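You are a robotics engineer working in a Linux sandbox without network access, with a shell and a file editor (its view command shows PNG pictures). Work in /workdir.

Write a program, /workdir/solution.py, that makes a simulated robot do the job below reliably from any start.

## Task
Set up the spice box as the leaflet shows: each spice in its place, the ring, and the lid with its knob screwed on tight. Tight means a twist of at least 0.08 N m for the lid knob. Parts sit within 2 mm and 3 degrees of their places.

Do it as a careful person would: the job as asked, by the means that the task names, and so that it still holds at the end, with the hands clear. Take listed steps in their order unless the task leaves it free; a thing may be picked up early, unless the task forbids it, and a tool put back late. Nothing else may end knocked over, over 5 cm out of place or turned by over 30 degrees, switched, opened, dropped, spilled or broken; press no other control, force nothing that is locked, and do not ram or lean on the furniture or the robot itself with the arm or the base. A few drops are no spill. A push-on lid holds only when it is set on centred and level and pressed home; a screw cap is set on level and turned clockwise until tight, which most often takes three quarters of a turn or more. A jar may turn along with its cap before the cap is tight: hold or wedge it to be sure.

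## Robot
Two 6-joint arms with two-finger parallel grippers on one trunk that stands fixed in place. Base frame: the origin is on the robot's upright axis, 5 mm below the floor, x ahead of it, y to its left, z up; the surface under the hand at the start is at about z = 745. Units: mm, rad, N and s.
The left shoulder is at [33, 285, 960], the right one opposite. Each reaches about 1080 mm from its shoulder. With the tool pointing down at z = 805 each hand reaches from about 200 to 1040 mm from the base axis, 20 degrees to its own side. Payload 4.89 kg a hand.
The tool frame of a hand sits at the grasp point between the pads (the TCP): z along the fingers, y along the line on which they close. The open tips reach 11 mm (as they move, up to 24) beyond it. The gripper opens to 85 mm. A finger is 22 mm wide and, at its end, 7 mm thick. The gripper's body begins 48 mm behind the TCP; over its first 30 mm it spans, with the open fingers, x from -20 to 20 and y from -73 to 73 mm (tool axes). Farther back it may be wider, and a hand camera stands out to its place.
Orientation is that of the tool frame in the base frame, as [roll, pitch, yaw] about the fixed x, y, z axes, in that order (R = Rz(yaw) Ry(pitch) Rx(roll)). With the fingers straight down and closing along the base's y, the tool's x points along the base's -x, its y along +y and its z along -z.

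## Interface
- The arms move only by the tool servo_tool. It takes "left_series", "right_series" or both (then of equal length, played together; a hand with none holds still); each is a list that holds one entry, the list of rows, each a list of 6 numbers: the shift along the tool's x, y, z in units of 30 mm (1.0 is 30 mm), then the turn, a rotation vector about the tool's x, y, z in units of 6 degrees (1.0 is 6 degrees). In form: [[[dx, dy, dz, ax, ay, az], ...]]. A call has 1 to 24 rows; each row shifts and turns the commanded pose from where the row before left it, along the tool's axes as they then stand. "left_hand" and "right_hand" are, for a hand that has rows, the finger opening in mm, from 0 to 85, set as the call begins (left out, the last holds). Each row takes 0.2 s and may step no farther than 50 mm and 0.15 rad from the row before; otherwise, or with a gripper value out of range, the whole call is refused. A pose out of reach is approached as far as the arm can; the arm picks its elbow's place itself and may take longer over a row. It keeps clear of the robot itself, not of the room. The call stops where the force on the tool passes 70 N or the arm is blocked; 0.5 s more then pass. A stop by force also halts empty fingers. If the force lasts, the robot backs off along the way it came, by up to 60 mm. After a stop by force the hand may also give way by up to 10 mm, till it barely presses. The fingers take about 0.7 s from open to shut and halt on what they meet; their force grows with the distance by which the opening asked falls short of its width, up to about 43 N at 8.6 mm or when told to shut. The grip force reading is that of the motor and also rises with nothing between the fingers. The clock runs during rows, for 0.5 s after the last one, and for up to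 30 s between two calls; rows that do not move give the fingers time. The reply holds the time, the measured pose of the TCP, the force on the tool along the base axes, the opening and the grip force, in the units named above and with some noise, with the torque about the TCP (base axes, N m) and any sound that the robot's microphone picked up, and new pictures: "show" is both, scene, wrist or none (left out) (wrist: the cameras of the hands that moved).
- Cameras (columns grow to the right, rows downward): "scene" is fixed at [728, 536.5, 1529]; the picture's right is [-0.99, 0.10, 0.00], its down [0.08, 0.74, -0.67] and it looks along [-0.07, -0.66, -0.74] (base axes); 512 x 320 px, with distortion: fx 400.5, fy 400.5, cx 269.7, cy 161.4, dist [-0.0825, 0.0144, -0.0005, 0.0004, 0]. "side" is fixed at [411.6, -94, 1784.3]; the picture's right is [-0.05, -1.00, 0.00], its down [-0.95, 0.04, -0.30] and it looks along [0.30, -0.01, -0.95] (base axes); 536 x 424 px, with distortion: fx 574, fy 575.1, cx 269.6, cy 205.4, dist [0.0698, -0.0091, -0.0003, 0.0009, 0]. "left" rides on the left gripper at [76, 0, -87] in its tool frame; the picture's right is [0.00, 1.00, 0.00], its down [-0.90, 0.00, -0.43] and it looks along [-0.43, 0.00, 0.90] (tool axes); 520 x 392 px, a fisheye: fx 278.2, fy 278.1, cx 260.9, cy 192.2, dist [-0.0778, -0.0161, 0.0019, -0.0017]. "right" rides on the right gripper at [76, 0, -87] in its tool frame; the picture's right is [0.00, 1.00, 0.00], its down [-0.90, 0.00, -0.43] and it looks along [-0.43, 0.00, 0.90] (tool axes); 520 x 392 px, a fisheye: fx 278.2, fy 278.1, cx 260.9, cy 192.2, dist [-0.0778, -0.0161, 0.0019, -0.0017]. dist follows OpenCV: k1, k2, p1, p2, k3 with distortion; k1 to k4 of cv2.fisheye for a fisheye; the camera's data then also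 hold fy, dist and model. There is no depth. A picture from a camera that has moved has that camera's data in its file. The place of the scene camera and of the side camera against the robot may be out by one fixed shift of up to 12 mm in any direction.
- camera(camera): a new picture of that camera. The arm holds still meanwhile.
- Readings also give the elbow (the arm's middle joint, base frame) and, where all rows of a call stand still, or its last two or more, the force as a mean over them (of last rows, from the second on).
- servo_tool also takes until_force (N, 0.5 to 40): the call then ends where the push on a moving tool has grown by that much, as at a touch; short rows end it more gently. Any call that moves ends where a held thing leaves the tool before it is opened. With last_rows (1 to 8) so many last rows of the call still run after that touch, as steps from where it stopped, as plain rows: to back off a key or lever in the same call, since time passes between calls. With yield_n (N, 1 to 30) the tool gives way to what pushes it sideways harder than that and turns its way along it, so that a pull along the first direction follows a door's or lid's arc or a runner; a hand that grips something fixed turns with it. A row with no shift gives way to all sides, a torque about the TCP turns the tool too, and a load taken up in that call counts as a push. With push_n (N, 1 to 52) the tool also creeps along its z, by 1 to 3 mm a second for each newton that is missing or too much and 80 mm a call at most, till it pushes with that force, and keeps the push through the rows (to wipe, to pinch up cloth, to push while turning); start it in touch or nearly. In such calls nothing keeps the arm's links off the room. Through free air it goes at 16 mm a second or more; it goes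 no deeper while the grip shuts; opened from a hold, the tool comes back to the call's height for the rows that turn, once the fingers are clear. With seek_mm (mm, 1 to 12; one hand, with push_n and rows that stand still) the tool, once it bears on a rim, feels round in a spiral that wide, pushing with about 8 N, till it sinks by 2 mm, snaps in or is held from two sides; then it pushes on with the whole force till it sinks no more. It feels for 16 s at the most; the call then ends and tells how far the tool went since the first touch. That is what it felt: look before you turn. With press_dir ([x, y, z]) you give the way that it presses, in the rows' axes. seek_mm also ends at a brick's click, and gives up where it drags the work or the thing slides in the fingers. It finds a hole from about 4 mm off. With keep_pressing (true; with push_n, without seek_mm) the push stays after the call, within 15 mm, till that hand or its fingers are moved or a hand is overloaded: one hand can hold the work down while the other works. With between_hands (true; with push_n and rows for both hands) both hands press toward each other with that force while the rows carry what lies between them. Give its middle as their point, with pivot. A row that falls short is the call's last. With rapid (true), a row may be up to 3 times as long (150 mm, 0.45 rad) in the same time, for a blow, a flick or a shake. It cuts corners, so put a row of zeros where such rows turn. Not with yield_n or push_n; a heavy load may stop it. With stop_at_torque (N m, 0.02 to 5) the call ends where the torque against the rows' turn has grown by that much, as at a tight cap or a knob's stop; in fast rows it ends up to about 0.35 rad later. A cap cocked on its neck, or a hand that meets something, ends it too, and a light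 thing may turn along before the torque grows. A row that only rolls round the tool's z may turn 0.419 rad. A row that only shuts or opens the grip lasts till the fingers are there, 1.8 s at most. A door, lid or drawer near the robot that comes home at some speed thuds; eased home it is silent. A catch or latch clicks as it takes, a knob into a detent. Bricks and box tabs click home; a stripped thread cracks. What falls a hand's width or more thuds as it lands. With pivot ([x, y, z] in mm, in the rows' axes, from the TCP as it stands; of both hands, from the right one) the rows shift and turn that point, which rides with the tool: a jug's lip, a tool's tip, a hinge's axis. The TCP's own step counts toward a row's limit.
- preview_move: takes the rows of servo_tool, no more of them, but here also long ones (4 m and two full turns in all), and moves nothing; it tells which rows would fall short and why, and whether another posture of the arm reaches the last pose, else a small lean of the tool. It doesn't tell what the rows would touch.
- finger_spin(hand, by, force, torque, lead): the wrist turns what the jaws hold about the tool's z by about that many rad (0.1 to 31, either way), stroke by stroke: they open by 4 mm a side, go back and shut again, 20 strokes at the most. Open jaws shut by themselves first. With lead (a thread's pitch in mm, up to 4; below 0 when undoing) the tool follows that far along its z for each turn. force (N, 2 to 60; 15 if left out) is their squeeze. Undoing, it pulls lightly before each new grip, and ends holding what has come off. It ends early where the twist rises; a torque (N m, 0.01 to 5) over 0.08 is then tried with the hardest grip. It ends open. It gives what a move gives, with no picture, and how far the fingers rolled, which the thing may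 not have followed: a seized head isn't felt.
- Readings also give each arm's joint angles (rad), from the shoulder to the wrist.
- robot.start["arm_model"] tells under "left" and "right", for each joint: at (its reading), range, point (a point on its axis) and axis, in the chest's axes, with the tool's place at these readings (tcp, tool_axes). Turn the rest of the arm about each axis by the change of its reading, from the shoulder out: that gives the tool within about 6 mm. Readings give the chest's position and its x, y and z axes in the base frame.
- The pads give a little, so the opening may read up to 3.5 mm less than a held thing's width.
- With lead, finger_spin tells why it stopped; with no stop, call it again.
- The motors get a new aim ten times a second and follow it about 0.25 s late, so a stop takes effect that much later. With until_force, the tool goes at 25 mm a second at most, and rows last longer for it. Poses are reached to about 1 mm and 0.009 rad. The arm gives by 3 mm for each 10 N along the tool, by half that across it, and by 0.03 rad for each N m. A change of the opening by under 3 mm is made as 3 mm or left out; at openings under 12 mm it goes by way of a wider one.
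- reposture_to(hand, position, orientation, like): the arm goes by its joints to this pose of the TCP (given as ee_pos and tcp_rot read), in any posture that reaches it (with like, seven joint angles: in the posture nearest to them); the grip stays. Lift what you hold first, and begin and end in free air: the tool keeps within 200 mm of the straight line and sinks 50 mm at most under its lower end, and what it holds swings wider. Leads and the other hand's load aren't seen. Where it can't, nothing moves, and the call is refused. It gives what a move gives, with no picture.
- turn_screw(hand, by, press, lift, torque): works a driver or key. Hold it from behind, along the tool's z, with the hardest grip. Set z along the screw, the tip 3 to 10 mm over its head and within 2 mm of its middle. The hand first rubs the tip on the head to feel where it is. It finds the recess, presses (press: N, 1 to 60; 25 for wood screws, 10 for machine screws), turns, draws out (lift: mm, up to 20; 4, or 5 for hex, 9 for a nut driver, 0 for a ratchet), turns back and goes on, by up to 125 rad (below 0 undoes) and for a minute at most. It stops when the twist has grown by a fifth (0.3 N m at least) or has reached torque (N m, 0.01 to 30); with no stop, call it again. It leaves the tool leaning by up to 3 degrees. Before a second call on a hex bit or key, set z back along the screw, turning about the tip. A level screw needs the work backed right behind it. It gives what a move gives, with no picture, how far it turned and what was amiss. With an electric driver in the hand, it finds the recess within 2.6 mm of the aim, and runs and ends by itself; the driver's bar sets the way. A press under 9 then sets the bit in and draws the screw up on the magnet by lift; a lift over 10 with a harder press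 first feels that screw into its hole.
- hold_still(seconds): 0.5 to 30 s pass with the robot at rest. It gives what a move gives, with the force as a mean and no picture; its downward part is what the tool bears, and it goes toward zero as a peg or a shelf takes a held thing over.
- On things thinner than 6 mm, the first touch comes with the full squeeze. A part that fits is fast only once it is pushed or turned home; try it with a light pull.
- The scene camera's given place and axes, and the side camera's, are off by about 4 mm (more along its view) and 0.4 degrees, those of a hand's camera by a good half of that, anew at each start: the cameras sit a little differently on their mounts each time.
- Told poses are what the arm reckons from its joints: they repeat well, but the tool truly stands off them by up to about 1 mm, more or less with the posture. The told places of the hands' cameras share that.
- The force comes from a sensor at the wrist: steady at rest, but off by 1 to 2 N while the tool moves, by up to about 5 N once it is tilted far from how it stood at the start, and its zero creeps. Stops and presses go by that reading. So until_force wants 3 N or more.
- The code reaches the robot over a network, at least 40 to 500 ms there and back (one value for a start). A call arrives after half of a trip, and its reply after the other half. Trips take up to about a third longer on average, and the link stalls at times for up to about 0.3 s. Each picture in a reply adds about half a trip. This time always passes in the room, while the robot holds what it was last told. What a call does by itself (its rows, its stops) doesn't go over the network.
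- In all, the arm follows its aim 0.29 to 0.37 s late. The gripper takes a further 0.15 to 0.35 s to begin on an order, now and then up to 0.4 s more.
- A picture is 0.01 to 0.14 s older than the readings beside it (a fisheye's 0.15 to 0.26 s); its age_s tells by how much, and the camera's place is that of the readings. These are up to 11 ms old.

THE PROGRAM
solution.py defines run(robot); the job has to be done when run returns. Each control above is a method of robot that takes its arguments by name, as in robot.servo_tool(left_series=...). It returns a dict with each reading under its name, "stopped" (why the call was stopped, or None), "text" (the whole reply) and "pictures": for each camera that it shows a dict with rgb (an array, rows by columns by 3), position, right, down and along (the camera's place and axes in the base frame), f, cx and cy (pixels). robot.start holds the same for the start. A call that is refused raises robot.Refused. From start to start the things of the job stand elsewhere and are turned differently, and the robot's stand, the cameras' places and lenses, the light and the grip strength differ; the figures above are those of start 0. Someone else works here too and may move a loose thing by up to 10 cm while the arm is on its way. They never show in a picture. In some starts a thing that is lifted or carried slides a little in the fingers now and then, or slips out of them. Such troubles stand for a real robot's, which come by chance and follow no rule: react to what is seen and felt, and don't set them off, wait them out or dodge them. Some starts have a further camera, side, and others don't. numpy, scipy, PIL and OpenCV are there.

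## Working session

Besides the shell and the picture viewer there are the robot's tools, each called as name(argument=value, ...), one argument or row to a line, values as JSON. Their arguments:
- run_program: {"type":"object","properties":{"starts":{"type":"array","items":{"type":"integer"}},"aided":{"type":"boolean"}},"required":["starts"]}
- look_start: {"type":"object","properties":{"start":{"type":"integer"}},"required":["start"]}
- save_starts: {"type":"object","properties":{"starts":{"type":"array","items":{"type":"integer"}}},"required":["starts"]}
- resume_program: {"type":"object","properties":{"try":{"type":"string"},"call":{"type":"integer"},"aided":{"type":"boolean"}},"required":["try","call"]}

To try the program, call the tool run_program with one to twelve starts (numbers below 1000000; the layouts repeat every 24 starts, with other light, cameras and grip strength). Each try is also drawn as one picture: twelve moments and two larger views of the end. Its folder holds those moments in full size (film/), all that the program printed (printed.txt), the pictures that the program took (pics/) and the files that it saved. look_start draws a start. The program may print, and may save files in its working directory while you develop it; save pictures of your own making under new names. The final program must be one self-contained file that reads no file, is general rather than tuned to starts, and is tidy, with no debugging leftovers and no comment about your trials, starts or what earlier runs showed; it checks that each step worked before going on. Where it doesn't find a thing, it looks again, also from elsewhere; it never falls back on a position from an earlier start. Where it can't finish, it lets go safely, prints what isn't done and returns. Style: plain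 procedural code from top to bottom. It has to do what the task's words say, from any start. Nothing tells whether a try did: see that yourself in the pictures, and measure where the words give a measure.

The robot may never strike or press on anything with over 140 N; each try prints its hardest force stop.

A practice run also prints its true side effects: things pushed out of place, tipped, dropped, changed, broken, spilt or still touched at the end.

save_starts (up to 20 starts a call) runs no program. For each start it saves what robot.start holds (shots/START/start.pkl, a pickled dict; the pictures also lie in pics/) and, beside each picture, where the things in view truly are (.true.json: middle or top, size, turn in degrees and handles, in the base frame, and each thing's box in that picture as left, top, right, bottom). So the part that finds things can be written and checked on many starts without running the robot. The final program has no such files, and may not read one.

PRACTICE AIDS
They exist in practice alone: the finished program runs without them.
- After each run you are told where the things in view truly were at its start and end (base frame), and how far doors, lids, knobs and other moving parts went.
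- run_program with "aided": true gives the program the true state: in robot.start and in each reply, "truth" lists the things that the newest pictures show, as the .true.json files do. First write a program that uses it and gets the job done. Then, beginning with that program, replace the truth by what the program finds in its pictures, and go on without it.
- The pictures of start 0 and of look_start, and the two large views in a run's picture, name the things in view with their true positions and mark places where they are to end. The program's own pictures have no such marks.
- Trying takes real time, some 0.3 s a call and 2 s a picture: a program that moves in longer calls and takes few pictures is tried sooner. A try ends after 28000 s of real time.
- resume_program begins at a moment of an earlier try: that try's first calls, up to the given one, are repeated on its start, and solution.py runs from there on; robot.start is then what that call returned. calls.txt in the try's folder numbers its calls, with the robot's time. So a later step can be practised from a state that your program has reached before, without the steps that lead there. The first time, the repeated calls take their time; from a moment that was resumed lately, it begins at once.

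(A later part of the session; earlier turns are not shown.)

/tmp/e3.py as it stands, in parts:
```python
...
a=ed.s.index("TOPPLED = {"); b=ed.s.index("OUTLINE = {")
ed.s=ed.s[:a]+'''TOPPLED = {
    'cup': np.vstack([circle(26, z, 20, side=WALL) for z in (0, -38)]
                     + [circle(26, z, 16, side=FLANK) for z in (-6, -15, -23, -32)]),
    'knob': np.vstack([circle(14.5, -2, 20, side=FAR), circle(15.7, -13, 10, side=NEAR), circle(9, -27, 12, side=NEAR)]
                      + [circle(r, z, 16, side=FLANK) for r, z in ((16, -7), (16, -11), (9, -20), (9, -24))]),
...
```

```bash
cd /workdir; sed -n 360,720p dev/main.py
```

```text
def climb(views, outline, pose, spread):
    """Seeks the best supported pose near the given one by ever closer random samples."""
    rng = np.random.default_rng(0)
    best, cover = np.array(pose, float)[None], np.diag(np.square(spread))
    for blur in (2.5, 2.5, 2.5, 1.2, 1.2, 1.2, 1.2, 1.2):
        poses = np.vstack([best, rng.multivariate_normal(best[:3].mean(0), cover, 300)])
        remoteness = np.square((poses - pose) / np.maximum(spread, 1e-4)).sum(1)
        best = poses[np.argsort(0.004 * remoteness - support(views, outline, poses, blur))[:20]]
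        cover = 0.15 * cover + np.cov(best.T)
    return best[0]


def trace(view, outline, pose, window):
    """Finds the edge next to each point of an outline; gives the points, edge pixels, normals and weights."""
    u, v, nu, nv, facing = (a[0][:, None] for a in draw(view, outline, pose[None]))
    offsets = np.arange(-2 * window - 2, 2 * window + 2.01, 0.1)
    profile = sum(sample(view['rgb'], u + nu * offsets - nv * k, v + nv * offsets + nu * k) for k in range(-2, 3))
    level = (profile * outline[:, None, 7:10]).sum(2) / (profile.mean((1, 2))[:, None] + 100)
    fall = -10 * gaussian_filter1d(level, 6, axis=1, order=1, mode='nearest')
    peak = (fall > np.roll(fall, 1, 1)) & (fall >= np.roll(fall, -1, 1)) & (np.abs(offsets) <= 2 * window)
    worth = peak * fall / (np.abs(fall) + 0.05) * np.exp(-0.5 * (offsets / window) ** 2)
    shift = offsets[worth.argmax(1)][:, None]
    free = sample(view['free'], u + nu * (shift + [-3, 0, 3]), v + nv * (shift + [-3, 0, 3]))[..., 0].all(1)
    good = (worth.max(1) > 0.1) & free & facing[:, 0]
    return outline[good, :3], np.c_[u + nu * shift, v + nv * shift][good], np.c_[nu, nv][good], np.sqrt(worth.max(1)[good])


def misfit(view, marks, pose):
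    points, spots, normals, weights = marks
    drawn = np.stack(project(view, pose[:3] + points @ attitudes(pose[None])[0].T), -1)
    return ((drawn - spots) * normals).sum(1) * weights


def credit(view, kind, pose):
    """The support of a fitted pose plus the share of its outline that lies right on an edge: over 1 for a clear view."""
    u, v, _, _, facing = draw(view, OUTLINE[kind], pose[None])
    marks = trace(view, OUTLINE[kind], pose, 1.5)
    expected = (facing * (0.3 + 0.7 * sample(view['free'], u, v)[..., 0])).sum() + 1e-6
    return support([view], SKETCH[kind], pose[None])[0] + (np.abs(misfit(view, marks, pose)) < 0.8 * marks[3]).sum() / expected


def fit(views, kind, guess, least, shift=4.0, lean=None):
    """The pose of a part near a guess, fitted to its edges, or None unless every view bears it out."""
    lean = PARTS[kind]['lean'] if lean is None else lean
    spread = np.array([shift, shift, shift, lean, lean, 0.0])
    start, x = climb(views, SKETCH[kind], guess, spread), np.zeros(6)
    for window in (2.5, 1.5, 1.5):
        marks = [trace(view, OUTLINE[kind], start + x * spread, window) for view in views]
        x = least_squares(lambda x: np.concatenate([misfit(v, m, start + x * spread) for v, m in zip(views, marks)] + [x]),
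                          x, loss='cauchy', f_scale=window / 3, max_nfev=12).x
    pose = start + x * spread
    return pose if min(credit(view, kind, pose) for view in views) > least else None


def search(views, kind, grids, count=1):
    """The likeliest poses of parts of one kind from grids of poses, best first."""
    outline, part = SKETCH[kind], PARTS[kind]

    def best(poses, blur, count, apart):
        poses = np.reshape(poses, (-1, 6))
        return peaks(views, outline, possible(poses, kind) if kind in TOPPLED else poses, blur, count, apart)

    poses = best([pose for poses in grids for pose in best(poses, 2.5, count + 5, 25)], 2.5, 2 * count + 4, 12)
    poses = [climb(views, outline, pose, [3, 3, 4, part['lean'], part['lean'], 0]) for pose in poses]
    return best(poses, 1.2, count, 1.5 * part['outer'])


def search_toppled(views, name, middles):
    """The pose of a toppled cup or knob from a grid of places for its middle, or None."""
    kind = kind_of(name)
    outline, height = TOPPLED[kind], PARTS[kind]['height']
    poses = []
    for lean, heading in product((0.8, 1.2, 1.57) if kind == 'cup' else (1.1, 1.57, 2.1, 2.9), np.arange(0, 6.2, 0.45)):
        lying = np.r_[height / 2 * turn(lean * spoke(heading))[:, 2], lean * spoke(heading)]
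        poses += peaks(views, outline, possible(middles + lying, name), 2.5, 3, 25)
    poses = sorted(poses, key=lambda pose: -support(views, outline, pose[None], 2.5)[0])[:20]
    poses = np.reshape([climb(views, outline, pose, [4, 4, 5, 0.2, 0.2, 0]) for pose in poses], (-1, 6))
    poses = [pose for pose in possible(poses, name) if toppled(pose)]
    scores = [support(views, outline, pose[None])[0] for pose in poses]
    if max(scores, default=0) < (0.39 if kind == 'cup' else 0.45):
        return None
    pose = poses[np.argmax(scores)]
    ends = np.array([pose, flipped(kind, pose)])
    # A cup's open end shows the far side of its rim and the edge of its filling; an unseen end is likelier than a plain one.
    mouth = support(views, np.vstack([circle(24, -1, 24, side=FAR), circle(24, -10, 24, side=FAR)]), ends)
    return ends[np.where(mouth == 0, 0.08, mouth).argmax() if kind == 'cup' else 0]


def search_propped(views, kind):
    """The pose of the ring or the lid where it leans on the tin, or None."""
    tin, grids = S['things']['tin'], []
    for lean in np.arange(0.1, 0.55, 0.08):
        poses = grid(tin, (190, 190), 7, tin[2] + np.arange(-22, 20, 8))
        heading = np.arctan2(poses[:, 1] - tin[1], poses[:, 0] - tin[0])
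        poses[:, 3:5] = lean * np.c_[-np.sin(heading), np.cos(heading)]
        grids.append(poses)
    return next((pose for pose in search(views, kind, grids) if support(views, SKETCH[kind], pose[None])[0] > 0.3), None)


def check_upright(views, kind, pose):
    """Gives back the upright pose of a cup or the knob, turned over if it stands on its head, or None if it lies."""
    if kind == 'cup':
        # A cup's bottom is evenly bright, its filling grows darker toward the wall.
        rings = np.array([circle(r, 0, 36)[:, :3] for r in (10, 15, 19, 22)]) @ tilt(pose).T + pose[:3]
        shades = np.mean([np.log(sample(view['rgb'], *project(view, rings)) + 8).mean(1) for view in views], axis=0)
        return pose if np.ptp(shades, axis=0).max() > 0.13 else flipped(kind, pose)
    hole = grid(pose, (2, 2), 1, pose[2] + np.arange(11, 18))
    if support(views, circle(3.2, 0, 16), hole).max() > 0.4:
        return flipped(kind, hole.mean(0))
    lying = search_toppled(views, kind, grid(pose, (8, 8), 4, pose[2] - np.array([6, 12])))
    if lying is not None and support(views, TOPPLED[kind], lying[None])[0] > support(views, SKETCH[kind], pose[None])[0] + 0.09:
        return None
    return pose


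def tin_turn(views, tin, before, widest):
    """How the tin is turned, from the rings of its empty seats and the rims of the cups in the others."""
    outline = []
    for name in SEATS:
        edges = [(25.2, -10)] if name in S['done'] else [(26, -47.7), (30, -47)]
        outline += [circle(r, z, 32, centre=seat_offset(name)[:2]) for r, z in edges]
    for span, step in ((widest, 1.5), (2, 0.1)):
        change = np.arange(-span, span + 0.01, step)
        poses = np.tile(tin, (len(change), 1))
        poses[:, 5] = before + np.radians(change)
        before = poses[np.argmax(support(views, np.vstack(outline), poses, 2.0) - 0.0003 * np.abs(change)), 5]
    return before


def spice_colour(views, pose):
    """The log colour of what fills a cup, mostly from the views that look steeply into it."""
    disc = np.vstack([circle(r, -5, 12)[:, :3] for r in (4, 9, 14)]) @ tilt(pose).T + pose[:3]
    colours, weights = [], []
    for view in views:
        u, v = project(view, disc)
        free = sample(view['free'], u, v)[:, 0] > 0
        ray = view['position'] - pose[:3]
        colours.append(np.log(np.median(sample(view['rgb'], u, v)[free | ~free.any()], axis=0) + 8))
        weights.append(1e-9 + free.mean() ** 2 * max(ray @ tilt(pose)[:, 2] / np.linalg.norm(ray) - 0.45, 0) ** 2)
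    r, g, b = np.average(colours, axis=0, weights=weights)
    return [(r + g + b) / 3, r - g, b - g]


def name_cups(views, poses):
    """Matches cups to spices by colour, allowing for the camera's own cast, and by where each last stood."""
    colours = np.array([spice_colour(views, pose) for pose in poses])
    score = support(views, SKETCH['cup'], poses)
    stayed = np.transpose([np.linalg.norm((poses - S['things'].get(name, np.inf))[:, :3], axis=1) < 15 for name in SEATS])
    cast = S.get('cast', colours[:len(SEATS)].mean(0))
    for _ in range(3):
        cost = np.square((colours[:, None] - cast - SPICE_COLOURS) / COLOUR_SPREAD).sum(2)
        gain = np.maximum(200 * (score[:, None] - 0.38) + 12 * stayed - np.minimum(cost, 22), 0)
        pairs = [pair for pair in zip(*linear_sum_assignment(-gain)) if gain[pair] > 0]
        if len(pairs) > 4:
            cast = S['cast'] = np.mean([colours[cup] - SPICE_COLOURS[spice] for cup, spice in pairs], axis=0)
    return {STEPS[spice]: poses[cup] for cup, spice in pairs}


# ---- Moving ----

def measured(hand):
    reading = S['reading']
    return np.array(reading[hand + '_ee_pos'], float), Rotation.from_euler('xyz', reading[hand + '_tcp_rot']).as_matrix()


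def servo(hand, rows, opening=None, **options):
    """Plays any number of rows; gives the reason if they were stopped or refused."""
    if opening is not None:
        options[hand + '_hand'] = float(opening)
    for i in range(0, len(rows), 24):
        try:
            S['reading'] = S['robot'].servo_tool(**{hand + '_series': [rows[i:i + 24]]}, **options)
        except S['robot'].Refused as refusal:
            return f'refused: {refusal}'
        if S['reading']['stopped']:
            break
    return S['reading']['stopped']


def move(hand, legs, opening=None, rest=0, **options):
    """Goes along straight legs, each a TCP, an attitude and a step length; gives the reason if it was stopped."""
    tcp, tool = S['aim'].pop(hand, None) or measured(hand)
    rows = []
    for goal, attitude, step in legs:
        spin = Rotation.from_matrix(tool.T @ attitude).as_rotvec()
        count = int(np.ceil(max(np.linalg.norm(goal - tcp) / step, np.linalg.norm(spin) / 0.145, 0.01)))
        for k in range(count):
            shift = (tool @ turn(spin * k / count)).T @ (goal - tcp) / count
            rows.append([*map(float, shift / 30), *map(float, np.degrees(spin / count) / 6)])
        tcp, tool = goal, attitude
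    stopped = servo(hand, rows + [STILL] * rest, opening, **options)
    reached, attitude = measured(hand)
    if not stopped and np.linalg.norm(reached - tcp) < 3:
        # The arm keeps its own aim between calls; mixing in the reading stops the two from drifting apart.
        S['aim'][hand] = (tcp + 0.4 * (reached - tcp), tool @ turn(0.4 * Rotation.from_matrix(tool.T @ attitude).as_rotvec()))
    return stopped


def travel(hand, goal, attitude, opening=None):
    """Goes to a pose in free air, rising first if the hand is low."""
    tcp, tool = measured(hand)
    if S['board'] and tcp[2] < on_board(0, 0, CARRY_HEIGHT - 20)[2]:
        move(hand, [(np.r_[tcp[:2], on_board(0, 0, CARRY_HEIGHT)[2]], tool, 15)])
    if not S['held'] or holding():
        move(hand, [(goal, attitude, 30 if S['held'] else 48)], opening, rest=2)


def feel(hand, goal, tool, gentle, beyond=0.0):
    """Goes down to a pose until it touches, slowly over the last stretch; gives the height left to go."""
    tcp = measured(hand)[0]
    way = (goal - tcp) / np.linalg.norm(goal - tcp)
    move(hand, [(goal - gentle * way, tool, 25), (goal + beyond * way, tool, 2)], until_force=4.5)
    return measured(hand)[0][2] - goal[2]


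def park(hand):
    if hand not in S['parked']:
        travel(hand, np.array([450.0, 430.0 * SIDE[hand], 1050.0]), DOWN)
        S['parked'].add(hand)


def take_view(hand):
    picture = S['robot'].camera(camera=hand)['pictures'][hand]
    return make_view(picture, *measured(hand), S['reading'][hand + '_opening'], S['mount'].get(hand, np.zeros(6)))


def look_at(hand, target, distance, yaw, lean=0.0, aside=0.0):
    """Takes a view with the open hand pointing at a target, leaning outward as far as its reach needs."""
    park('left' if hand == 'right' else 'right')
    S['parked'].discard(hand)
    for extra in np.radians(np.arange(0, 50, 2)):
        tool = turn(extra * np.cross(spoke(bearing(hand, target)), UP)) @ turn(yaw * UP) @ DOWN @ turn([0, -lean, 0])
        tcp = target - tool @ [0, aside, distance]
        if reachable(hand, tcp, tool):
            break
    while S['board'] and leaflet_gap(gripper_points(tcp, tool, 85)).min() < 20:
        tcp = tcp + [-9, 0, 4]
    travel(hand, tcp, tool, 85)
    return take_view(hand)


# ---- Finding the parts ----

def calibrate(hand, name):
    """Finds how a hand's camera sits on its mount by looking at one part from five sides; gives the views."""
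    kind, pose = kind_of(name), S['things'][name]
    yaw = 0.5 * bearing(hand, pose)
    views = [look_at(hand, pose[:3], distance, yaw + roll, lean)
             for distance, roll, lean in ((110, 1.3, 0), (165, 0, -0.2), (85, 0, 0), (140, 0, 0.26), (110, -1.3, 0))]
    singles = [fit([view], kind, pose, 0.7, 6.0) for view in views]
    pairs = [(view, trace(view, OUTLINE[kind], single, 1.5)) for view, single in zip(views, singles) if single is not None]
    if len(pairs) < 4:
        return None
    slack = np.array([3, 3, 3, 0.005, 0.005, 0.005, 9, 9, 9, 0.1, 0.1, 0])

    def residuals(x):
        mount, change = np.split(x * slack, 2)
        return np.concatenate([misfit(remounted(view, mount), marks, pose + change) for view, marks in pairs] + [2 * x])

    x = least_squares(residuals, np.zeros(12), loss='soft_l1', f_scale=0.5).x
    mount, change = np.split(x * slack, 2)
    if max(np.median(np.abs(misfit(remounted(view, mount), marks, pose + change))) for view, marks in pairs) > 1:
        return None
    S['mount'][hand], S['things'][name] = mount, pose + change
    return [remounted(view, mount) for view, _ in pairs]


def find_tin():
    """Finds the tin, and by it the board; the nearer hand becomes the one that sets the parts in."""
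    for hand, x in (('right', 700), ('left', 700), ('right', 600), ('left', 800)):
        targets = [np.array([x, y * SIDE[hand], 780.0]) for y in (360, 130, -100)]
        views = [look_at(hand, target, 220, 0.5 * bearing(hand, target)) for target in targets]
        for tin in search(views, 'tin', [grid(targets[1], (280, 420), 8, np.arange(775, 840, 8))]):
            S['things']['tin'], S['worker'] = tin, 'left' if tin[1] > 50 else 'right'
            views = support(views, SKETCH['tin'], tin[None])[0] > 0.3 and calibrate(S['worker'], 'tin')
            if views:
                tin = S['things']['tin']
                tin[5] = tin_turn(views, tin, 0.0, 30)
                S['board'] = (tin[:3] - PARTS['tin']['height'] * UP, tin[5])
                return True
    return False


def update_base(views, name, pose):
    """Notes a new pose of the tin, or of the ring or lid on it, for the tin and all that sits in it."""
    things = S['things']
    shift = np.r_[pose[:2] - things[name][:2], 0, 0, 0, 0]
    moved = np.linalg.norm(shift) > 3
    if name == 'tin':
        things['tin'] = np.r_[pose[:5], tin_turn(views, pose, things['tin'][5], 180 if moved else 3)]
        things.update({cup: place_of(cup) for cup in SEATS if cup in S['done']})
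    elif moved:
        things.update({other: things[other] + shift for other in ['tin', *S['done']]})


def seated(name, slack=1.0):
    """Whether a part lies in its place; what it can have shifted unseen, or is hard to measure, gets more room."""
    across, height, lean = {'cup': (2.6, 2.8, 4.0), 'ring': (6, 1.8, 1.0), 'lid': (6, 2.5, 1.5), 'knob': (4, 5.5, 9)}[kind_of(name)]
    error = (S['things'][name] - place_of(name)) / slack
    return np.hypot(*error[:2]) < across and -2 * height < error[2] < height and np.degrees(np.hypot(*error[3:5])) < lean


def survey(again=0):
    """Looks along the board, each time from slightly other places; notes and gives the parts that stand in view."""
    hand, things, done = S['worker'], S['things'], S['done']
    views = []
    for k, y in enumerate(np.linspace(-360, 360, 7) * SIDE[hand]):
        target = on_board(130 if (k + again) % 2 == 0 else -20, y + 30 * (again % 3 - 1) * bool(again), 30)
        views.append(look_at(hand, target, 210, 0.6 * bearing(hand, target) + LOOK_ROLLS[again % 4]))
    level = S['board'][0][2]

    def find(kind, step, shapes, least, count=1):
        grids = [grid(on_board(60, 0), (300, 480), step, [level + height], lean) for height, lean in shapes]
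        return [pose for pose in search(views, kind, grids, count) if support(views, SKETCH[kind], pose[None])[0] > least]

    def leaning(height, lean):
        return [(height, lean * spoke(k * np.pi / 2)) for k in range(4)]

    found = {}
    base = 'lid' if 'lid' in done else 'ring' if 'ring' in done else 'tin'
    for pose in find(base, 7, [(things[base][2] - level, LEVEL)], 0.36):
        update_base(views, base, pose)
    if base == 'tin':
        cups = find('cup', 5, [(40, LEVEL), (29, LEVEL), (79, LEVEL)] + leaning(33, 0.33) + leaning(48, 0.33) * bool(again), 0.34, 9)
        found = name_cups(views, np.array(cups)) if cups else {}
        things.update(found)
        done.difference_update([name for name in found if not seated(name, 6)])
    for kind, step, heights, least in (('ring', 7, (12, 3, 60), 0.36), ('lid', 7, (19, 10, 65), 0.36), ('knob', 4, (25, 90), 0.43)):
        for pose in find(kind, step, [(height, LEVEL) for height in heights], least) if kind not in done else ():
            things[kind] = found[kind] = pose
    return views, found


def look_for(name, last, again):
    """Seeks a part that has gone: upright anywhere, else propped on the tin, or toppled ever farther from where it was."""
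    kind, things = kind_of(name), S['things']
    views, found = survey(again)
    pose = None
    if kind not in TOPPLED and name not in found:
        pose = search_propped(views, kind)
    elif kind in TOPPLED and (name not in found or again % 2 == 0):
        span = min(80 * 2 ** (again - 1), 600)
        pose = search_toppled(views, name, grid(last, (span, span), 6, S['board'][0][2] + FALLEN_HEIGHTS))
    things[name] = found.get(name, last) if pose is None else pose


def inspect_toppled(hand, name, views):
    """The pose of a part that has fallen near its last known place, seen also from the sides and its ends, or None."""
    kind, pose = kind_of(name), S['things'][name]
    views = views + [look_at(hand, pose[:3], 120, 0.5 * bearing(hand, pose) + roll, aside=aside) for roll, aside in ((0.9, -80), (-0.9, 80))]
    pose = search_toppled(views, name, grid(pose, (70, 70), 4, S['board'][0][2] + FALLEN_HEIGHTS))
    if pose is not None:
        middle = pose[:3] - PARTS[kind]['height'] / 2 * tilt(pose)[:, 2]
        ends = [look_at(hand, middle, 100, folded(np.arctan2(pose[4], pose[3])), aside=aside) for aside in (140, -140)]
        pose = search_toppled(views + ends, name, grid(middle, (16, 16), 4, middle[2] + np.array([-8, 0, 8])))
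    return pose


def inspect(hand, name, again=0):
    """Measures a part from close by; with a cup in the tin also the tin, with the knob on the lid also the lid."""
    things, kind = S['things'], kind_of(name)
```

```bash
cd /workdir; sed -n 720,1100p dev/main.py; cat dev/build.sh dev/hook.py dev/mkres2.py
```

```text
    things, kind = S['things'], kind_of(name)
    if hand not in S['mount'] and not toppled(things[name]):
        calibrate(hand, name)
    yaw = 0.5 * bearing(hand, things[name]) + LOOK_ROLLS[again % 4]
    views = [look_at(hand, things[name][:3], 135, yaw, aside=45), look_at(hand, things[name][:3], 95, yaw)]
    pose = None if toppled(things[name]) else fit(views, kind, things[name], 0.58 if again % 2 else 0.84)
    if pose is not None and kind in TOPPLED:
        pose = check_upright(views, kind, pose)
    if pose is None and again and kind in TOPPLED:
        pose = inspect_toppled(hand, name, views)
    if pose is None:
        return False
    if kind in ('cup', 'knob') and over_tin(pose):
        base = fit(views, PARTS[kind]['base'], things[PARTS[kind]['base']], 0.55)
        if base is None:
            return False
        update_base(views, PARTS[kind]['base'], base)
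    things[name] = pose
    return True


# ---- Taking and setting down ----

def seat_approach(name):
    """The tool's yaw that puts the fingers either side of a cup along the tin's wall, and their outward shift."""
    if SEATS.get(name) is None:
        return None, 0.0
    angle = S['things']['tin'][5] + np.radians(SEATS[name])
    yaw = folded(angle)
    return yaw, -4.0 * np.cos(angle - yaw)


def grips(hand, name):
    """The ways to take a part, each with its effort; a direct one serves to set the part in its place."""
    part, pose, tin = PARTS[kind_of(name)], S['things'][name], S['things']['tin']
    reference, axis = folded(3 * tin[5]) / 3, tilt(pose)[:, 2]
    depth = 0.4 * part['height'] if toppled(pose) else part['depth'] - PAD
    leans = range(-180, 180, 6) if toppled(pose) else range(-9, 46, 3)
    for yaw, aside, lean in product(reference + np.radians(np.arange(-90, 91, 10)), {part['aside'], -part['aside']}, leans):
        upright = tilt(pose) @ turn(yaw * UP) @ DOWN
        tool = upright @ turn([0, -np.radians(lean), 0])
        direct = hand == S['worker'] and abs(lean) <= 3 and not toppled(pose)
        pinch = pose[:3] + upright @ [seat_approach(name)[1] * direct, aside, depth]
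        if name == 'ring' and over_tin(pinch, 10):
            pinch[2] = max(pinch[2], min(tin[2] + PAD + 0.8, pinch[2] + 5.5))
        effort = abs(lean) + 30 * (not direct) + 90 * abs(tool[2, 1]) + 3 * abs(yaw - reference)
        effort -= 0.01 * SIDE[hand] * pinch[1] * bool(aside)
        if -tool[2, 2] > (0.89 if abs(axis[2]) < 0.82 else 0.7) and tool[1, 1] > -0.6:
            yield dict(effort=effort, pinch=pinch, tool=tool, yaw=yaw, width=part['width'], direct=direct)
    if abs(axis[2]) < 0.5:
        # A part that lies close along something can still be taken by its ends and moved clear.
        yaw = folded(np.arctan2(pose[4], pose[3]))
        pinch = pose[:3] - part['height'] / 2 * axis + 0.25 * part['outer'] * UP
        for lean in range(-24, 25, 6):
            tool = turn(yaw * UP) @ DOWN @ turn([0, -np.radians(lean), 0])
            yield dict(effort=190 + abs(lean), pinch=pinch, tool=tool, yaw=yaw, width=part['height'], direct=False)


def plan_grasp(hand, name):
    """The grasp within reach that has the least effort and the most room."""
    part, best = PARTS[kind_of(name)], dict(cost=np.inf, hand=hand)
    for grip in grips(hand, name):
        tool = grip['tool']
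        tcp = grip['pinch'] - (tip_reach(grip['width']) - PAD) * tool[:, 2]
        if grip['effort'] < best['cost'] and reachable(hand, tcp, tool) and reachable(hand, tcp - 70 * tool[:, 2], tool):
            for spare in part['spares']:
                gap = clearance(gripper_points(tcp, tool, grip['width'] + spare), name, S['things'][name])
                cost = grip['effort'] + 2 * max(8 - gap, 0) + 20 * max(1 - gap, 0) + 0.3 * (part['spares'][0] - spare)
                if cost < best['cost']:
                    best = dict(grip, cost=cost, hand=hand, tcp=tcp, opening=grip['width'] + spare)
    return best


def note_held(pose):
    """Keeps where the held part's top and axis lie in the tool's axes."""
    tcp, tool = measured(S['held']['hand'])
    S['held'].update(offset=(pose[:3] - tcp) @ tool, axis=tilt(pose)[:, 2] @ tool)


def holding():
    held = S['held']
    return -3.8 < S['reading'][held['hand'] + '_opening'] - held['width'] < 2.5


def let_go(hand, opening):
    """Opens the fingers a little and draws them up and away."""
    servo(hand, [STILL] * 2, opening)
    S['held'] = None
    S['aim'].pop(hand, None)
    tcp, tool = measured(hand)
    move(hand, [(tcp - 30 * tool[:, 2], tool, 8), (tcp - 30 * tool[:, 2] + 45 * UP, tool, 25)])


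def grasp(name, plan):
    hand, tcp, tool, part = plan['hand'], plan['tcp'], plan['tool'], PARTS[kind_of(name)]
    travel(hand, tcp - tool[:, 2] * max(on_board(0, 0, 105)[2] - tcp[2], 45), tool, plan['opening'])
    left = feel(hand, tcp, tool, 6)
    if S['reading']['stopped']:
        move(hand, [(measured(hand)[0] + UP, tool, 2)])
    if left < 3:
        servo(hand, [STILL] * 2, max(plan['width'] - 12, 0))
        S['held'] = dict(hand=hand, name=name, width=plan['width'])
        note_held(S['things'][name])
        S['held']['offset'][1] = np.copysign(part['aside'], S['held']['offset'][1])
        if holding():
            return True
    let_go(hand, plan['opening'])
    return False


def see_held():
    """Measures how the part lies in the fingers now; gives the view with that part masked out."""
    held = S['held']
    hand, kind = held['hand'], kind_of(held['name'])
    view = take_view(hand)
    tcp, tool = measured(hand)
    pose = np.r_[tcp + tool @ held['offset'], swing(UP, tool @ held['axis'])]
    slides = grid((0, 0), (12, 0), 1.0, np.arange(-4, 14))
    poses = pose + np.c_[slides[:, :3] @ tool.T, slides[:, 3:]]
    likeliest = poses[np.argmax(support([view], SKETCH[kind], poses) - 0.005 * np.linalg.norm(slides, axis=1))]
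    seen = None if toppled(pose) else fit([view], kind, likeliest, 0.45, 1.5, min(PARTS[kind]['lean'], 0.04))
    if seen is not None:
        # A small change is mostly the error of the one view, a large one a slide in the fingers.
        change = np.linalg.norm((seen - pose)[:3]) + PARTS[kind]['outer'] * np.linalg.norm((seen - pose)[3:])
        pose = pose + (seen - pose) * np.interp(change, [2.5, 4.0], [0.25, 1.0])
        note_held(pose)
    blank_part(view, kind, pose)
    return view


def hand_pose(place, yaw):
    """The TCP and attitude that bring the held part to a pose, as nearly upright as the hand's room to lean allows."""
    held = S['held']
    righting = np.clip(swing(held['axis'], -UP), [-0.3, -0.62, 0], [0.3, 0.8, 0])
    tool = tilt(place) @ turn(yaw * UP) @ DOWN @ turn(righting)
    return place[:3] - tool @ held['offset'], tool


def hover(tcp, tool, above=0.0):
    """Carries the held part to over a pose; tells whether it is still held, and notes where it fell if not."""
    hand, name = S['held']['hand'], S['held']['name']
    travel(hand, np.r_[tcp[:2], on_board(0, 0, CARRY_HEIGHT + above)[2]], tool)
    if not holding():
        tcp, tool = measured(hand)
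        spot = tcp + tool @ S['held']['offset']
        S['things'][name] = np.r_[spot[:2], (place_of(name) if over_tin(spot) else S['things'][name])[2:]]
    return holding()


def set_aside():
    """Stands the held part upright on a free spot of the board, within easy reach of the working hand."""
    hand, name = S['held']['hand'], S['held']['name']
    part = PARTS[kind_of(name)]
    rim = circle(part['outer'], -part['height'], 16)[:, :3]
    spots = []
    for x in range(-70, 171, 20):
        for y in range(-320, 321, 20):
            place = np.r_[on_board(x, y, part['height']), 0, 0, 0]
            if not reachable(S['worker'], place[:3] + [25, 0, 80], DOWN):
                continue
            for yaw in bearing(hand, place) + np.array([0, -0.5, 0.5, -1.2, 1.2]):
                tcp, tool = hand_pose(place, yaw)
                if reachable(hand, tcp + 90 * UP, tool):
                    points = np.vstack([gripper_points(tcp, tool, part['release']), rim + place[:3]])
                    gap = min(clearance(points, name, place), 30) - 100 * over_tin(place)
                    spots.append((0.02 * np.linalg.norm(tcp - measured(hand)[0]) - gap, place, yaw))
    spots.sort(key=lambda spot: spot[0])
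    for _ in range(3):
        if not spots:
            break
        _, place, yaw = spots[0]
        if not hover(*hand_pose(place, yaw)):
            break
        see_held()
        tcp, tool = hand_pose(place, yaw)
        if not hover(tcp, tool):
            break
        if feel(hand, tcp, tool, 20, 20) < 14 or not holding():
            S['things'][name] = place
            break
        spots = [spot for spot in spots if np.linalg.norm(spot[1] - place) > 80]
    kept = holding()
    let_go(hand, part['release'] + 4)
    return kept


def see_base(view, name):
    """The pose of the part that the held one goes on, also if it has been moved, or None."""
    last = S['things'][name]
    guesses = [last] + search([view], name, [grid(last, (130, 130), 5, last[2] + np.array([-10, 0, 16]))])
    poses = [pose for pose in (fit([view], name, guess, 0.6) for guess in guesses) if pose is not None]
    return max(poses, key=lambda pose: credit(view, name, pose), default=None)


def lower_in(tcp, tool):
    """Lowers the held part to its place by touch; tells whether it got there or is out of the fingers."""
    hand, name = S['held']['hand'], S['held']['name']
    early = PARTS[kind_of(name)]['early']
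    left = feel(hand, tcp, tool, 20 if name == 'lid' else 12, 4)
    if name == 'knob' and early < left < 22 and holding():
        # The knob stands on the tip of its stud: feel round for the hole.
        outcome = servo(hand, [STILL] * 2, push_n=8, seek_mm=5)
        left = 0.0 if 'two sides' in (outcome or '') else measured(hand)[0][2] - tcp[2]
    return left < early or not holding()


def set_in(yaw):
    """Carries the held part over its place, aims it by what the camera sees of both, and lowers it in."""
    hand, name = S['held']['hand'], S['held']['name']
    part = PARTS[kind_of(name)]
    above, misses, arrived = 60 * (name == 'lid'), 0, False

    def aim():
        return hand_pose(place_of(name), yaw if seat_approach(name)[0] is None else seat_approach(name)[0])

    for _ in range(7):
        if arrived or misses == 3 or not hover(*aim(), above):
            break
        view = see_held()
        base = see_base(view, part['base'])
        if base is None:
            above = (above + 45) % 135
        elif name == 'knob' and misses and base[2] > S['things']['lid'][2] + 6:
            # The lid has come up with the knob, so the knob is on its stud.
            tcp, tool = measured(hand)
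            feel(hand, tcp + (S['things']['lid'] - base)[:3], tool, 6, 4)
            arrived = True
        else:
            update_base([view], part['base'], base)
            if np.hypot(*(aim()[0] - measured(hand)[0])[:2]) < 12 and hover(*aim()):
                arrived = lower_in(*aim())
                misses += not arrived
    if arrived:
        S['things'][name] = place_of(name)
    if arrived or not holding():
        let_go(hand, part['release'])
    else:
        set_aside()
    return arrived


def put_in_place(name):
    """Brings one part to its place, looking before each grasp and after each release."""
    searches, last = 0, None
    for _ in range(16):
        if name in S['things']:
            hand = min((plan_grasp(hand, name) for hand in SIDE), key=lambda plan: plan['cost'])['hand']
            if inspect(hand, name, searches):
                if seated(name):
                    return True
                plan = plan_grasp(hand, name)
                if plan['cost'] < np.inf and grasp(name, plan):
                    searches = 0
                    if set_in(plan['yaw']) if plan['direct'] else set_aside():
                        continue
        if searches == 0:
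            last = S['things'].get(name, np.r_[on_board(150, 0, 35), 0, 0, 0])
        searches += 1
        look_for(name, last, searches)
    return False


def tighten():
    """Screws the knob down stroke by stroke. Pushing on it holds the lid against turning along."""
    hand, part = S['worker'], PARTS['knob']
    tin, knob = S['things']['tin'], S['things']['knob']
    # Turning about the tin's middle keeps the lid centred on it.
    tcp = np.r_[knob[:2] + np.clip(tin[:2] - knob[:2], -1.2, 1.2), knob[2] - part['depth'] + tip_reach(part['width'])]
    start = turn((S['reading'][hand + '_joint angles'][0] + np.radians(150)) * UP) @ DOWN
    travel(hand, tcp + 45 * UP, start, part['release'])
    if feel(hand, tcp, start, 6) > 3:
        let_go(hand, part['release'])
        return False
    tight = False
    for push in (11, 11, 11, 14, 18, 22, 22, 22):
        servo(hand, [STILL] * 2, part['width'] - 12)
        if abs(S['reading'][hand + '_opening'] - part['width']) > 3.5:
            break
        servo(hand, [STILL] * 3, push_n=push)
        idle = S['reading'][hand + '_ft_torque'][2]
        if servo(hand, [[0, 0, 0, 0, 0, 12.25 / 6]] * 24, push_n=push, stop_at_torque=0.15):
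            servo(hand, [STILL] * 2 + [[0, 0, 0, 0, 0, 1.75 / 6]] * 2 + [STILL] * 2, push_n=push + 1, keep_pressing=True)
            tight = S['reading'][hand + '_ft_torque'][2] - idle > TIGHT
        servo(hand, [[0, 0, -0.1, 0, 0, 0], STILL], part['release'])
        if tight:
            break
        rolled = Rotation.from_matrix(start.T @ measured(hand)[1]).as_rotvec()[2]
        rolled = np.degrees((rolled + 0.3) % (2 * np.pi) - 0.3)
        servo(hand, [[0, 0, 0, 0, 0, float(-rolled / 16 / 6)]] * 16)
        S['aim'].pop(hand, None)
        move(hand, [(tcp, start, 10)], rest=1)
    let_go(hand, part['release'])
    return tight


def screw_home():
    """Tightens the knob and sees that it has gone down on a lid that still sits in its place."""
    hand, things = S['worker'], S['things']
    for _ in range(3):
        if tighten() and inspect(hand, 'lid') and inspect(hand, 'knob'):
            if seated('lid') and seated('knob') and things['knob'][2] < place_of('knob')[2] - 1.6:
                return True
        if not put_in_place('knob'):
            break
    return False


def assemble():
    """Takes the steps in their order; a part that is found out of its place is taken up again."""
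    survey()
    for _ in range(2 * len(STEPS)):
        waiting = [name for name in STEPS if name not in S['done']]
        if not waiting or not put_in_place(waiting[0]) or (waiting[0] == 'knob' and not screw_home()):
            return
        S['done'].add(waiting[0])


def run(robot):
    S.clear()
    S.update(robot=robot, reading=robot.start, aim={}, parked=set(), mount={}, things={}, done=set(), held=None, board=None)
    if find_tin():
        assemble()
    for hand in SIDE:
        park(hand)
    missing = [name for name in STEPS if name not in S['done']]
    print('Not done: ' + ', '.join(missing) if missing else 'The spice box is set up.')
#!/bin/bash
cd /workdir; cat dev/main.py dev/hook.py $@ > solution.py; python -c "import solution" && echo built


# ======== dev hook ========
import pickle as _pk, time as _tm
np.set_printoptions(precision=2, suppress=True, linewidth=200)
_L = {'f': None, 'n': 0, 'depth': 0, 'truth': {}, 'calls': 0}
_TN = {'tin': 'spice tin', 'ring': 'sealing ring', 'lid': 'glazed lid', 'knob': 'lid knob'}
def _log(*a):
    if _L['f'] is None: _L['f'] = open('log.txt', 'w')
    print('%6.1f c%d %s' % (S.get('reading', {}).get('t', 0), _L['calls'], '  ' * _L['depth']), *a, file=_L['f'], flush=True)
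def _p(p): return 'None' if p is None else '[%.1f %.1f %.1f | %.1f %.1f %.1f]' % (*p[:3], *np.degrees(p[3:]))
def _t(name):
    t = _L['truth'].get(_TN.get(name, name + ' cup'))
    return '' if t is None else 'TRUE %s top %s tilt %s yaw %s' % (t['centre'], t['foot_top_z'][1], t['tilt'], t['yaw'])
def _wrap(name, before=None, after=None):
    f = globals()[name]
    def g(*a, **k):
        if before: _log(name, before(*a, **k))
        _L['depth'] += 1
        try: r = f(*a, **k)
        finally: _L['depth'] -= 1
        if after: _log(name, '->', after(r, *a, **k))
        return r
    globals()[name] = g
class _Robot:
    def __init__(s, r): s.r = r; s.start = r.start; s.Refused = r.Refused
    def camera(s, **k):
        r = s.r.camera(**k); _L['n'] += 1; _L['calls'] += 1; h = k['camera']
        t = r.get('truth') or []
        if isinstance(t, dict): t = t['things']
        _L['truth'].update({x['name']: x for x in t})
        d = dict(r); d['state'] = {k: v for k, v in S['reading'].items() if k != 'pictures'}
        d['S'] = {k: v for k, v in S.items() if k not in ('robot', 'reading')}
        _pk.dump(d, open('v%03d.pkl' % _L['n'], 'wb'))
        _log('pic', _L['n'], h, np.array(S['reading'][h + '_ee_pos']))
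        return r
    def servo_tool(s, **k):
        r = s.r.servo_tool(**k); _L['calls'] += 1; h = 'left' if 'left_series' in k else 'right'
        x = [l for l in r['text'].split('\n') if l and not l.startswith(('left', 'right', 'chest', 't:', 'truth'))]
        o = {a: b for a, b in k.items() if 'series' not in a}
        if r['stopped'] or set(o) - {h + '_hand'} or any('sound' in l or 'hear' in l for l in x) or (h + '_hand' in o and not np.any(k[h + '_series'])):
            _log('servo', h[0], o, np.array(r[h + '_ee_pos']), 'yaw %.0f' % np.degrees(r[h + '_tcp_rot'][2] % (2 * np.pi) - np.pi), 'F', r[h + '_ft_force'], 'T', r[h + '_ft_torque'], 'op', r[h + '_opening'], r[h + '_grip_force'], 'STOP ' + r['stopped'][:90] if r['stopped'] else '', [l[:200] for l in x if not r['stopped'] or r['stopped'] not in l])
        return r
_wrap('fit', None, lambda r, v, k, g, *a, **kw: '%s %s from %s sup %s' % (k, _p(r), _p(g), '' if r is None else [round(float(support([w], SKETCH[k], r[None])[0]), 2) for w in v]))
_wrap('calibrate', lambda h, n: (h, n), lambda r, h, n: (bool(r), S['mount'].get(h)))
_wrap('survey', lambda *a: a, lambda r, *a: ''.join('\n            %s %s %s' % (n, _p(p), _t(n)) for n, p in r[1].items()))
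_wrap('inspect', lambda h, n, *a: (h, n), lambda r, h, n, *a: '%s %s %s' % (r, _p(S['things'][n]), _t(n)))
_wrap('seated', None, lambda r, n, *a: '%s %s err %s' % (n, r, _p(S['things'][n] - place_of(n))))
_wrap('grasp', lambda n, p: '%s %s cost %.1f yaw %.0f op %d direct %s tcp %s z %s' % (n, p['hand'], p['cost'], np.degrees(p['yaw']), p['opening'], p['direct'], p['tcp'], p['tool'][:, 2]), lambda r, n, p: (r, S['held'] and (S['held']['offset'], S['held']['axis'])))
_wrap('see_held', None, lambda r: '%s %s op %s %s' % (S['held']['offset'], S['held']['axis'], S['reading'][S['held']['hand'] + '_opening'], _t(S['held']['name'])))
_wrap('see_base', None, lambda r, v, n: '%s %s %s' % (r is not None, _p(r), _t(n)))
_wrap('search_toppled', None, lambda r, v, n, g: '%s %.2f %s' % (_p(r), 0 if r is None else support(v, TOPPLED[kind_of(n)], r[None])[0], _t(n)))
_wrap('feel', None, lambda r, h, g, *a: 'left %.1f xy %s' % (r, measured(h)[0][:2] - g[:2]))
for _n in ('set_in', 'set_aside', 'tighten', 'find_tin', 'screw_home'): _wrap(_n, lambda *a: '', lambda r, *a: r)
_wrap('put_in_place', lambda n: n.upper(), lambda r, n: (n, r))
_run = run
def run(robot):
    _run(_Robot(robot))
# mkres2.py pkl... -> dev/res.py : restores the state saved with those pictures
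import sys,pickle,base64
D={}
for f in sys.argv[1:]:
    x=pickle.load(open(f,'rb')); D[tuple(x['state']['right_ee_pos'])+tuple(x['state']['left_ee_pos'])]=x['S']
open('/workdir/dev/res.py','w').write('''
import base64 as _b
_D = _pk.loads(_b.b64decode(%r))
def find_tin():
    k = min(_D, key=lambda k: np.linalg.norm(np.array(k) - np.r_[S['reading']['right_ee_pos'], S['reading']['left_ee_pos']]))
    S.update(_D[k]); S['aim'] = {}
    return True
'''%(base64.b64encode(pickle.dumps(D)),))
```

```bash
cd /workdir; ls runs | tail -30; grep -n "pic 9[2-4] " runs/030_start88/log.txt; grep -n "pic 2[0-2] " runs/030_start86/log.txt; sed -n 280,286p runs/030_start88/calls.txt | cut -c1-150
```

```text
021_start61
022_start64
023_start64
024_start64
025_start66
025_start67
025_start68
025_start69
025_start70
025_start71
025_start72
025_start73
025_start74
025_start75
025_start76
025_start77
026_start75
027_start78
027_start79
027_start80
027_start81
027_start82
027_start83
028_start83
029_start61
030_start84
030_start85
030_start86
030_start87
030_start88
435: 492.6 c275      pic 92 right [624.1  88.9 858. ]
445: 509.9 c283    pic 93 right [ 637.4 -185.3  877.9]
448: 513.1 c285      pic 94 right [635.  219.1 993.7]
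66: 106.0 c49      pic 20 right [653.5 112.3 892.4]
76: 123.5 c56    pic 21 right [658.8 -95.5 884.8]
79: 127.4 c58      pic 22 right [609.2 244.9 999.4]
280 504.6 s servo_tool
281 507.1 s servo_tool
282 509.9 s servo_tool
283 510.1 s camera
284 513.1 s servo_tool
285 513.2 s camera
286 515.3 s servo_tool
```

```bash
cd /workdir; python dev/mkres2.py runs/030_start88/v093.pkl runs/030_start86/v021.pkl; bash dev/build.sh dev/res.py
```

```text
built
```

resume_program(
  try="030_start88",
  call=283,
)

```text
start 88: the program ran to its end; ended at 789 s after 147 calls; force stops 0; side effects: none; picture: runs/031_start88/film.png
truly, at the start (base frame, mm): spice tin middle [674.0, -134.0, 780.0], turned -87.0 degrees; salt cup middle [830.0, 99.0, 773.0], turned 93.0 degrees; turmeric cup middle [838.0, -71.0, 773.0], turned 93.0 degrees; mustard cup middle [850.0, -326.0, 773.0], turned 93.0 degrees; chilli cup middle [770.0, 189.0, 773.0], turned -115.0 degrees; coriander cup middle [854.0, -410.0, 773.0], turned 93.0 degrees; cardamom cup middle [834.0, 14.0, 773.0], turned 93.0 degrees; clove cup middle [846.0, -241.0, 773.0], turned 93.0 degrees; sealing ring middle [624.0, 88.0, 760.0], turned -175.0 degrees; glazed lid middle [676.0, -392.0, 770.0], turned -87.0 degrees; lid knob middle [842.0, -156.0, 767.0], turned 93.0 degrees; spice board middle [726.0, -131.0, 749.0], turned -87.0 degrees; napkin middle [749.0, 359.0, 769.0], its own corners [[875.0, 324.0, 744.0], [751.0, 347.0, 744.0], [687.0, 301.0, 744.0], [771.0, 462.0, 746.0]], 20% lying open
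truly, at the end (base frame, mm): spice tin middle [675.0, -133.0, 780.0], turned -87.0 degrees; salt cup middle [675.0, -133.0, 777.0], turned 62.0 degrees; turmeric cup middle [739.0, -130.0, 777.0], turned 92.0 degrees; mustard cup middle [704.0, -77.0, 777.0], turned 133.0 degrees; chilli cup middle [640.0, -79.0, 777.0], turned 176.0 degrees; coriander cup middle [611.0, -137.0, 777.0], turned 94.0 degrees; cardamom cup middle [646.0, -191.0, 777.0], turned 180.0 degrees; clove cup middle [710.0, -188.0, 777.0], turned 33.0 degrees; sealing ring middle [675.0, -133.0, 805.0], turned -169.0 degrees; glazed lid middle [675.0, -134.0, 811.0], turned -58.0 degrees; lid knob middle [675.0, -134.0, 829.0], turned 93.0 degrees; pump impeller middle [443.0, 560.0, 760.0], turned 113.0 degrees; pump cover middle [528.0, 564.0, 757.0], turned 93.0 degrees; bearing ring middle [613.0, 568.0, 749.0], turned 93.0 degrees; knurled nut middle [693.0, 572.0, 753.0], turned 93.0 degrees; napkin middle [749.0, 359.0, 769.0], its own corners [[875.0, 324.0, 744.0], [751.0, 347.0, 744.0], [687.0, 301.0, 744.0], [771.0, 462.0, 746.0]], 20% lying open
The spice box is set up.
```

```bash
cd /workdir; cp dev/main.py solution.py; python - <<'E'
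import ast,re,collections
src=open('solution.py').read()
t=ast.parse(src)
names=[n.name for n in t.body if isinstance(n,ast.FunctionDef)]+[x.id for n in t.body if isinstance(n,ast.Assign) for tg in n.targets for x in ast.walk(tg) if isinstance(x,ast.Name)]
c=collections.Counter(x.id for x in ast.walk(t) if isinstance(x,ast.Name) and isinstance(x.ctx,ast.Load))
print('unused',[n for n in names if c[n]==0])
for f in ast.walk(t):
    if isinstance(f,ast.FunctionDef):
        st={x.id for x in ast.walk(f) if isinstance(x,ast.Name) and isinstance(x.ctx,ast.Store)}|{a.arg for a in f.args.args}
        ld={x.id for x in ast.walk(f) if isinstance(x,ast.Name) and isinstance(x.ctx,ast.Load)}
        if st-ld-{'_'}: print(f.name, st-ld-{'_'})
print([(i+1,len(l)) for i,l in enumerate(src.split('\n')) if len(l)>128])
print(re.findall(r'open\(|print\(.*',src))
E
```

```text
unused ['run']
[(326, 129), (657, 132), (683, 133), (687, 132), (709, 141)]
["print('Not done: ' + ', '.join(missing) if missing else 'The spice box is set up.')"]
```

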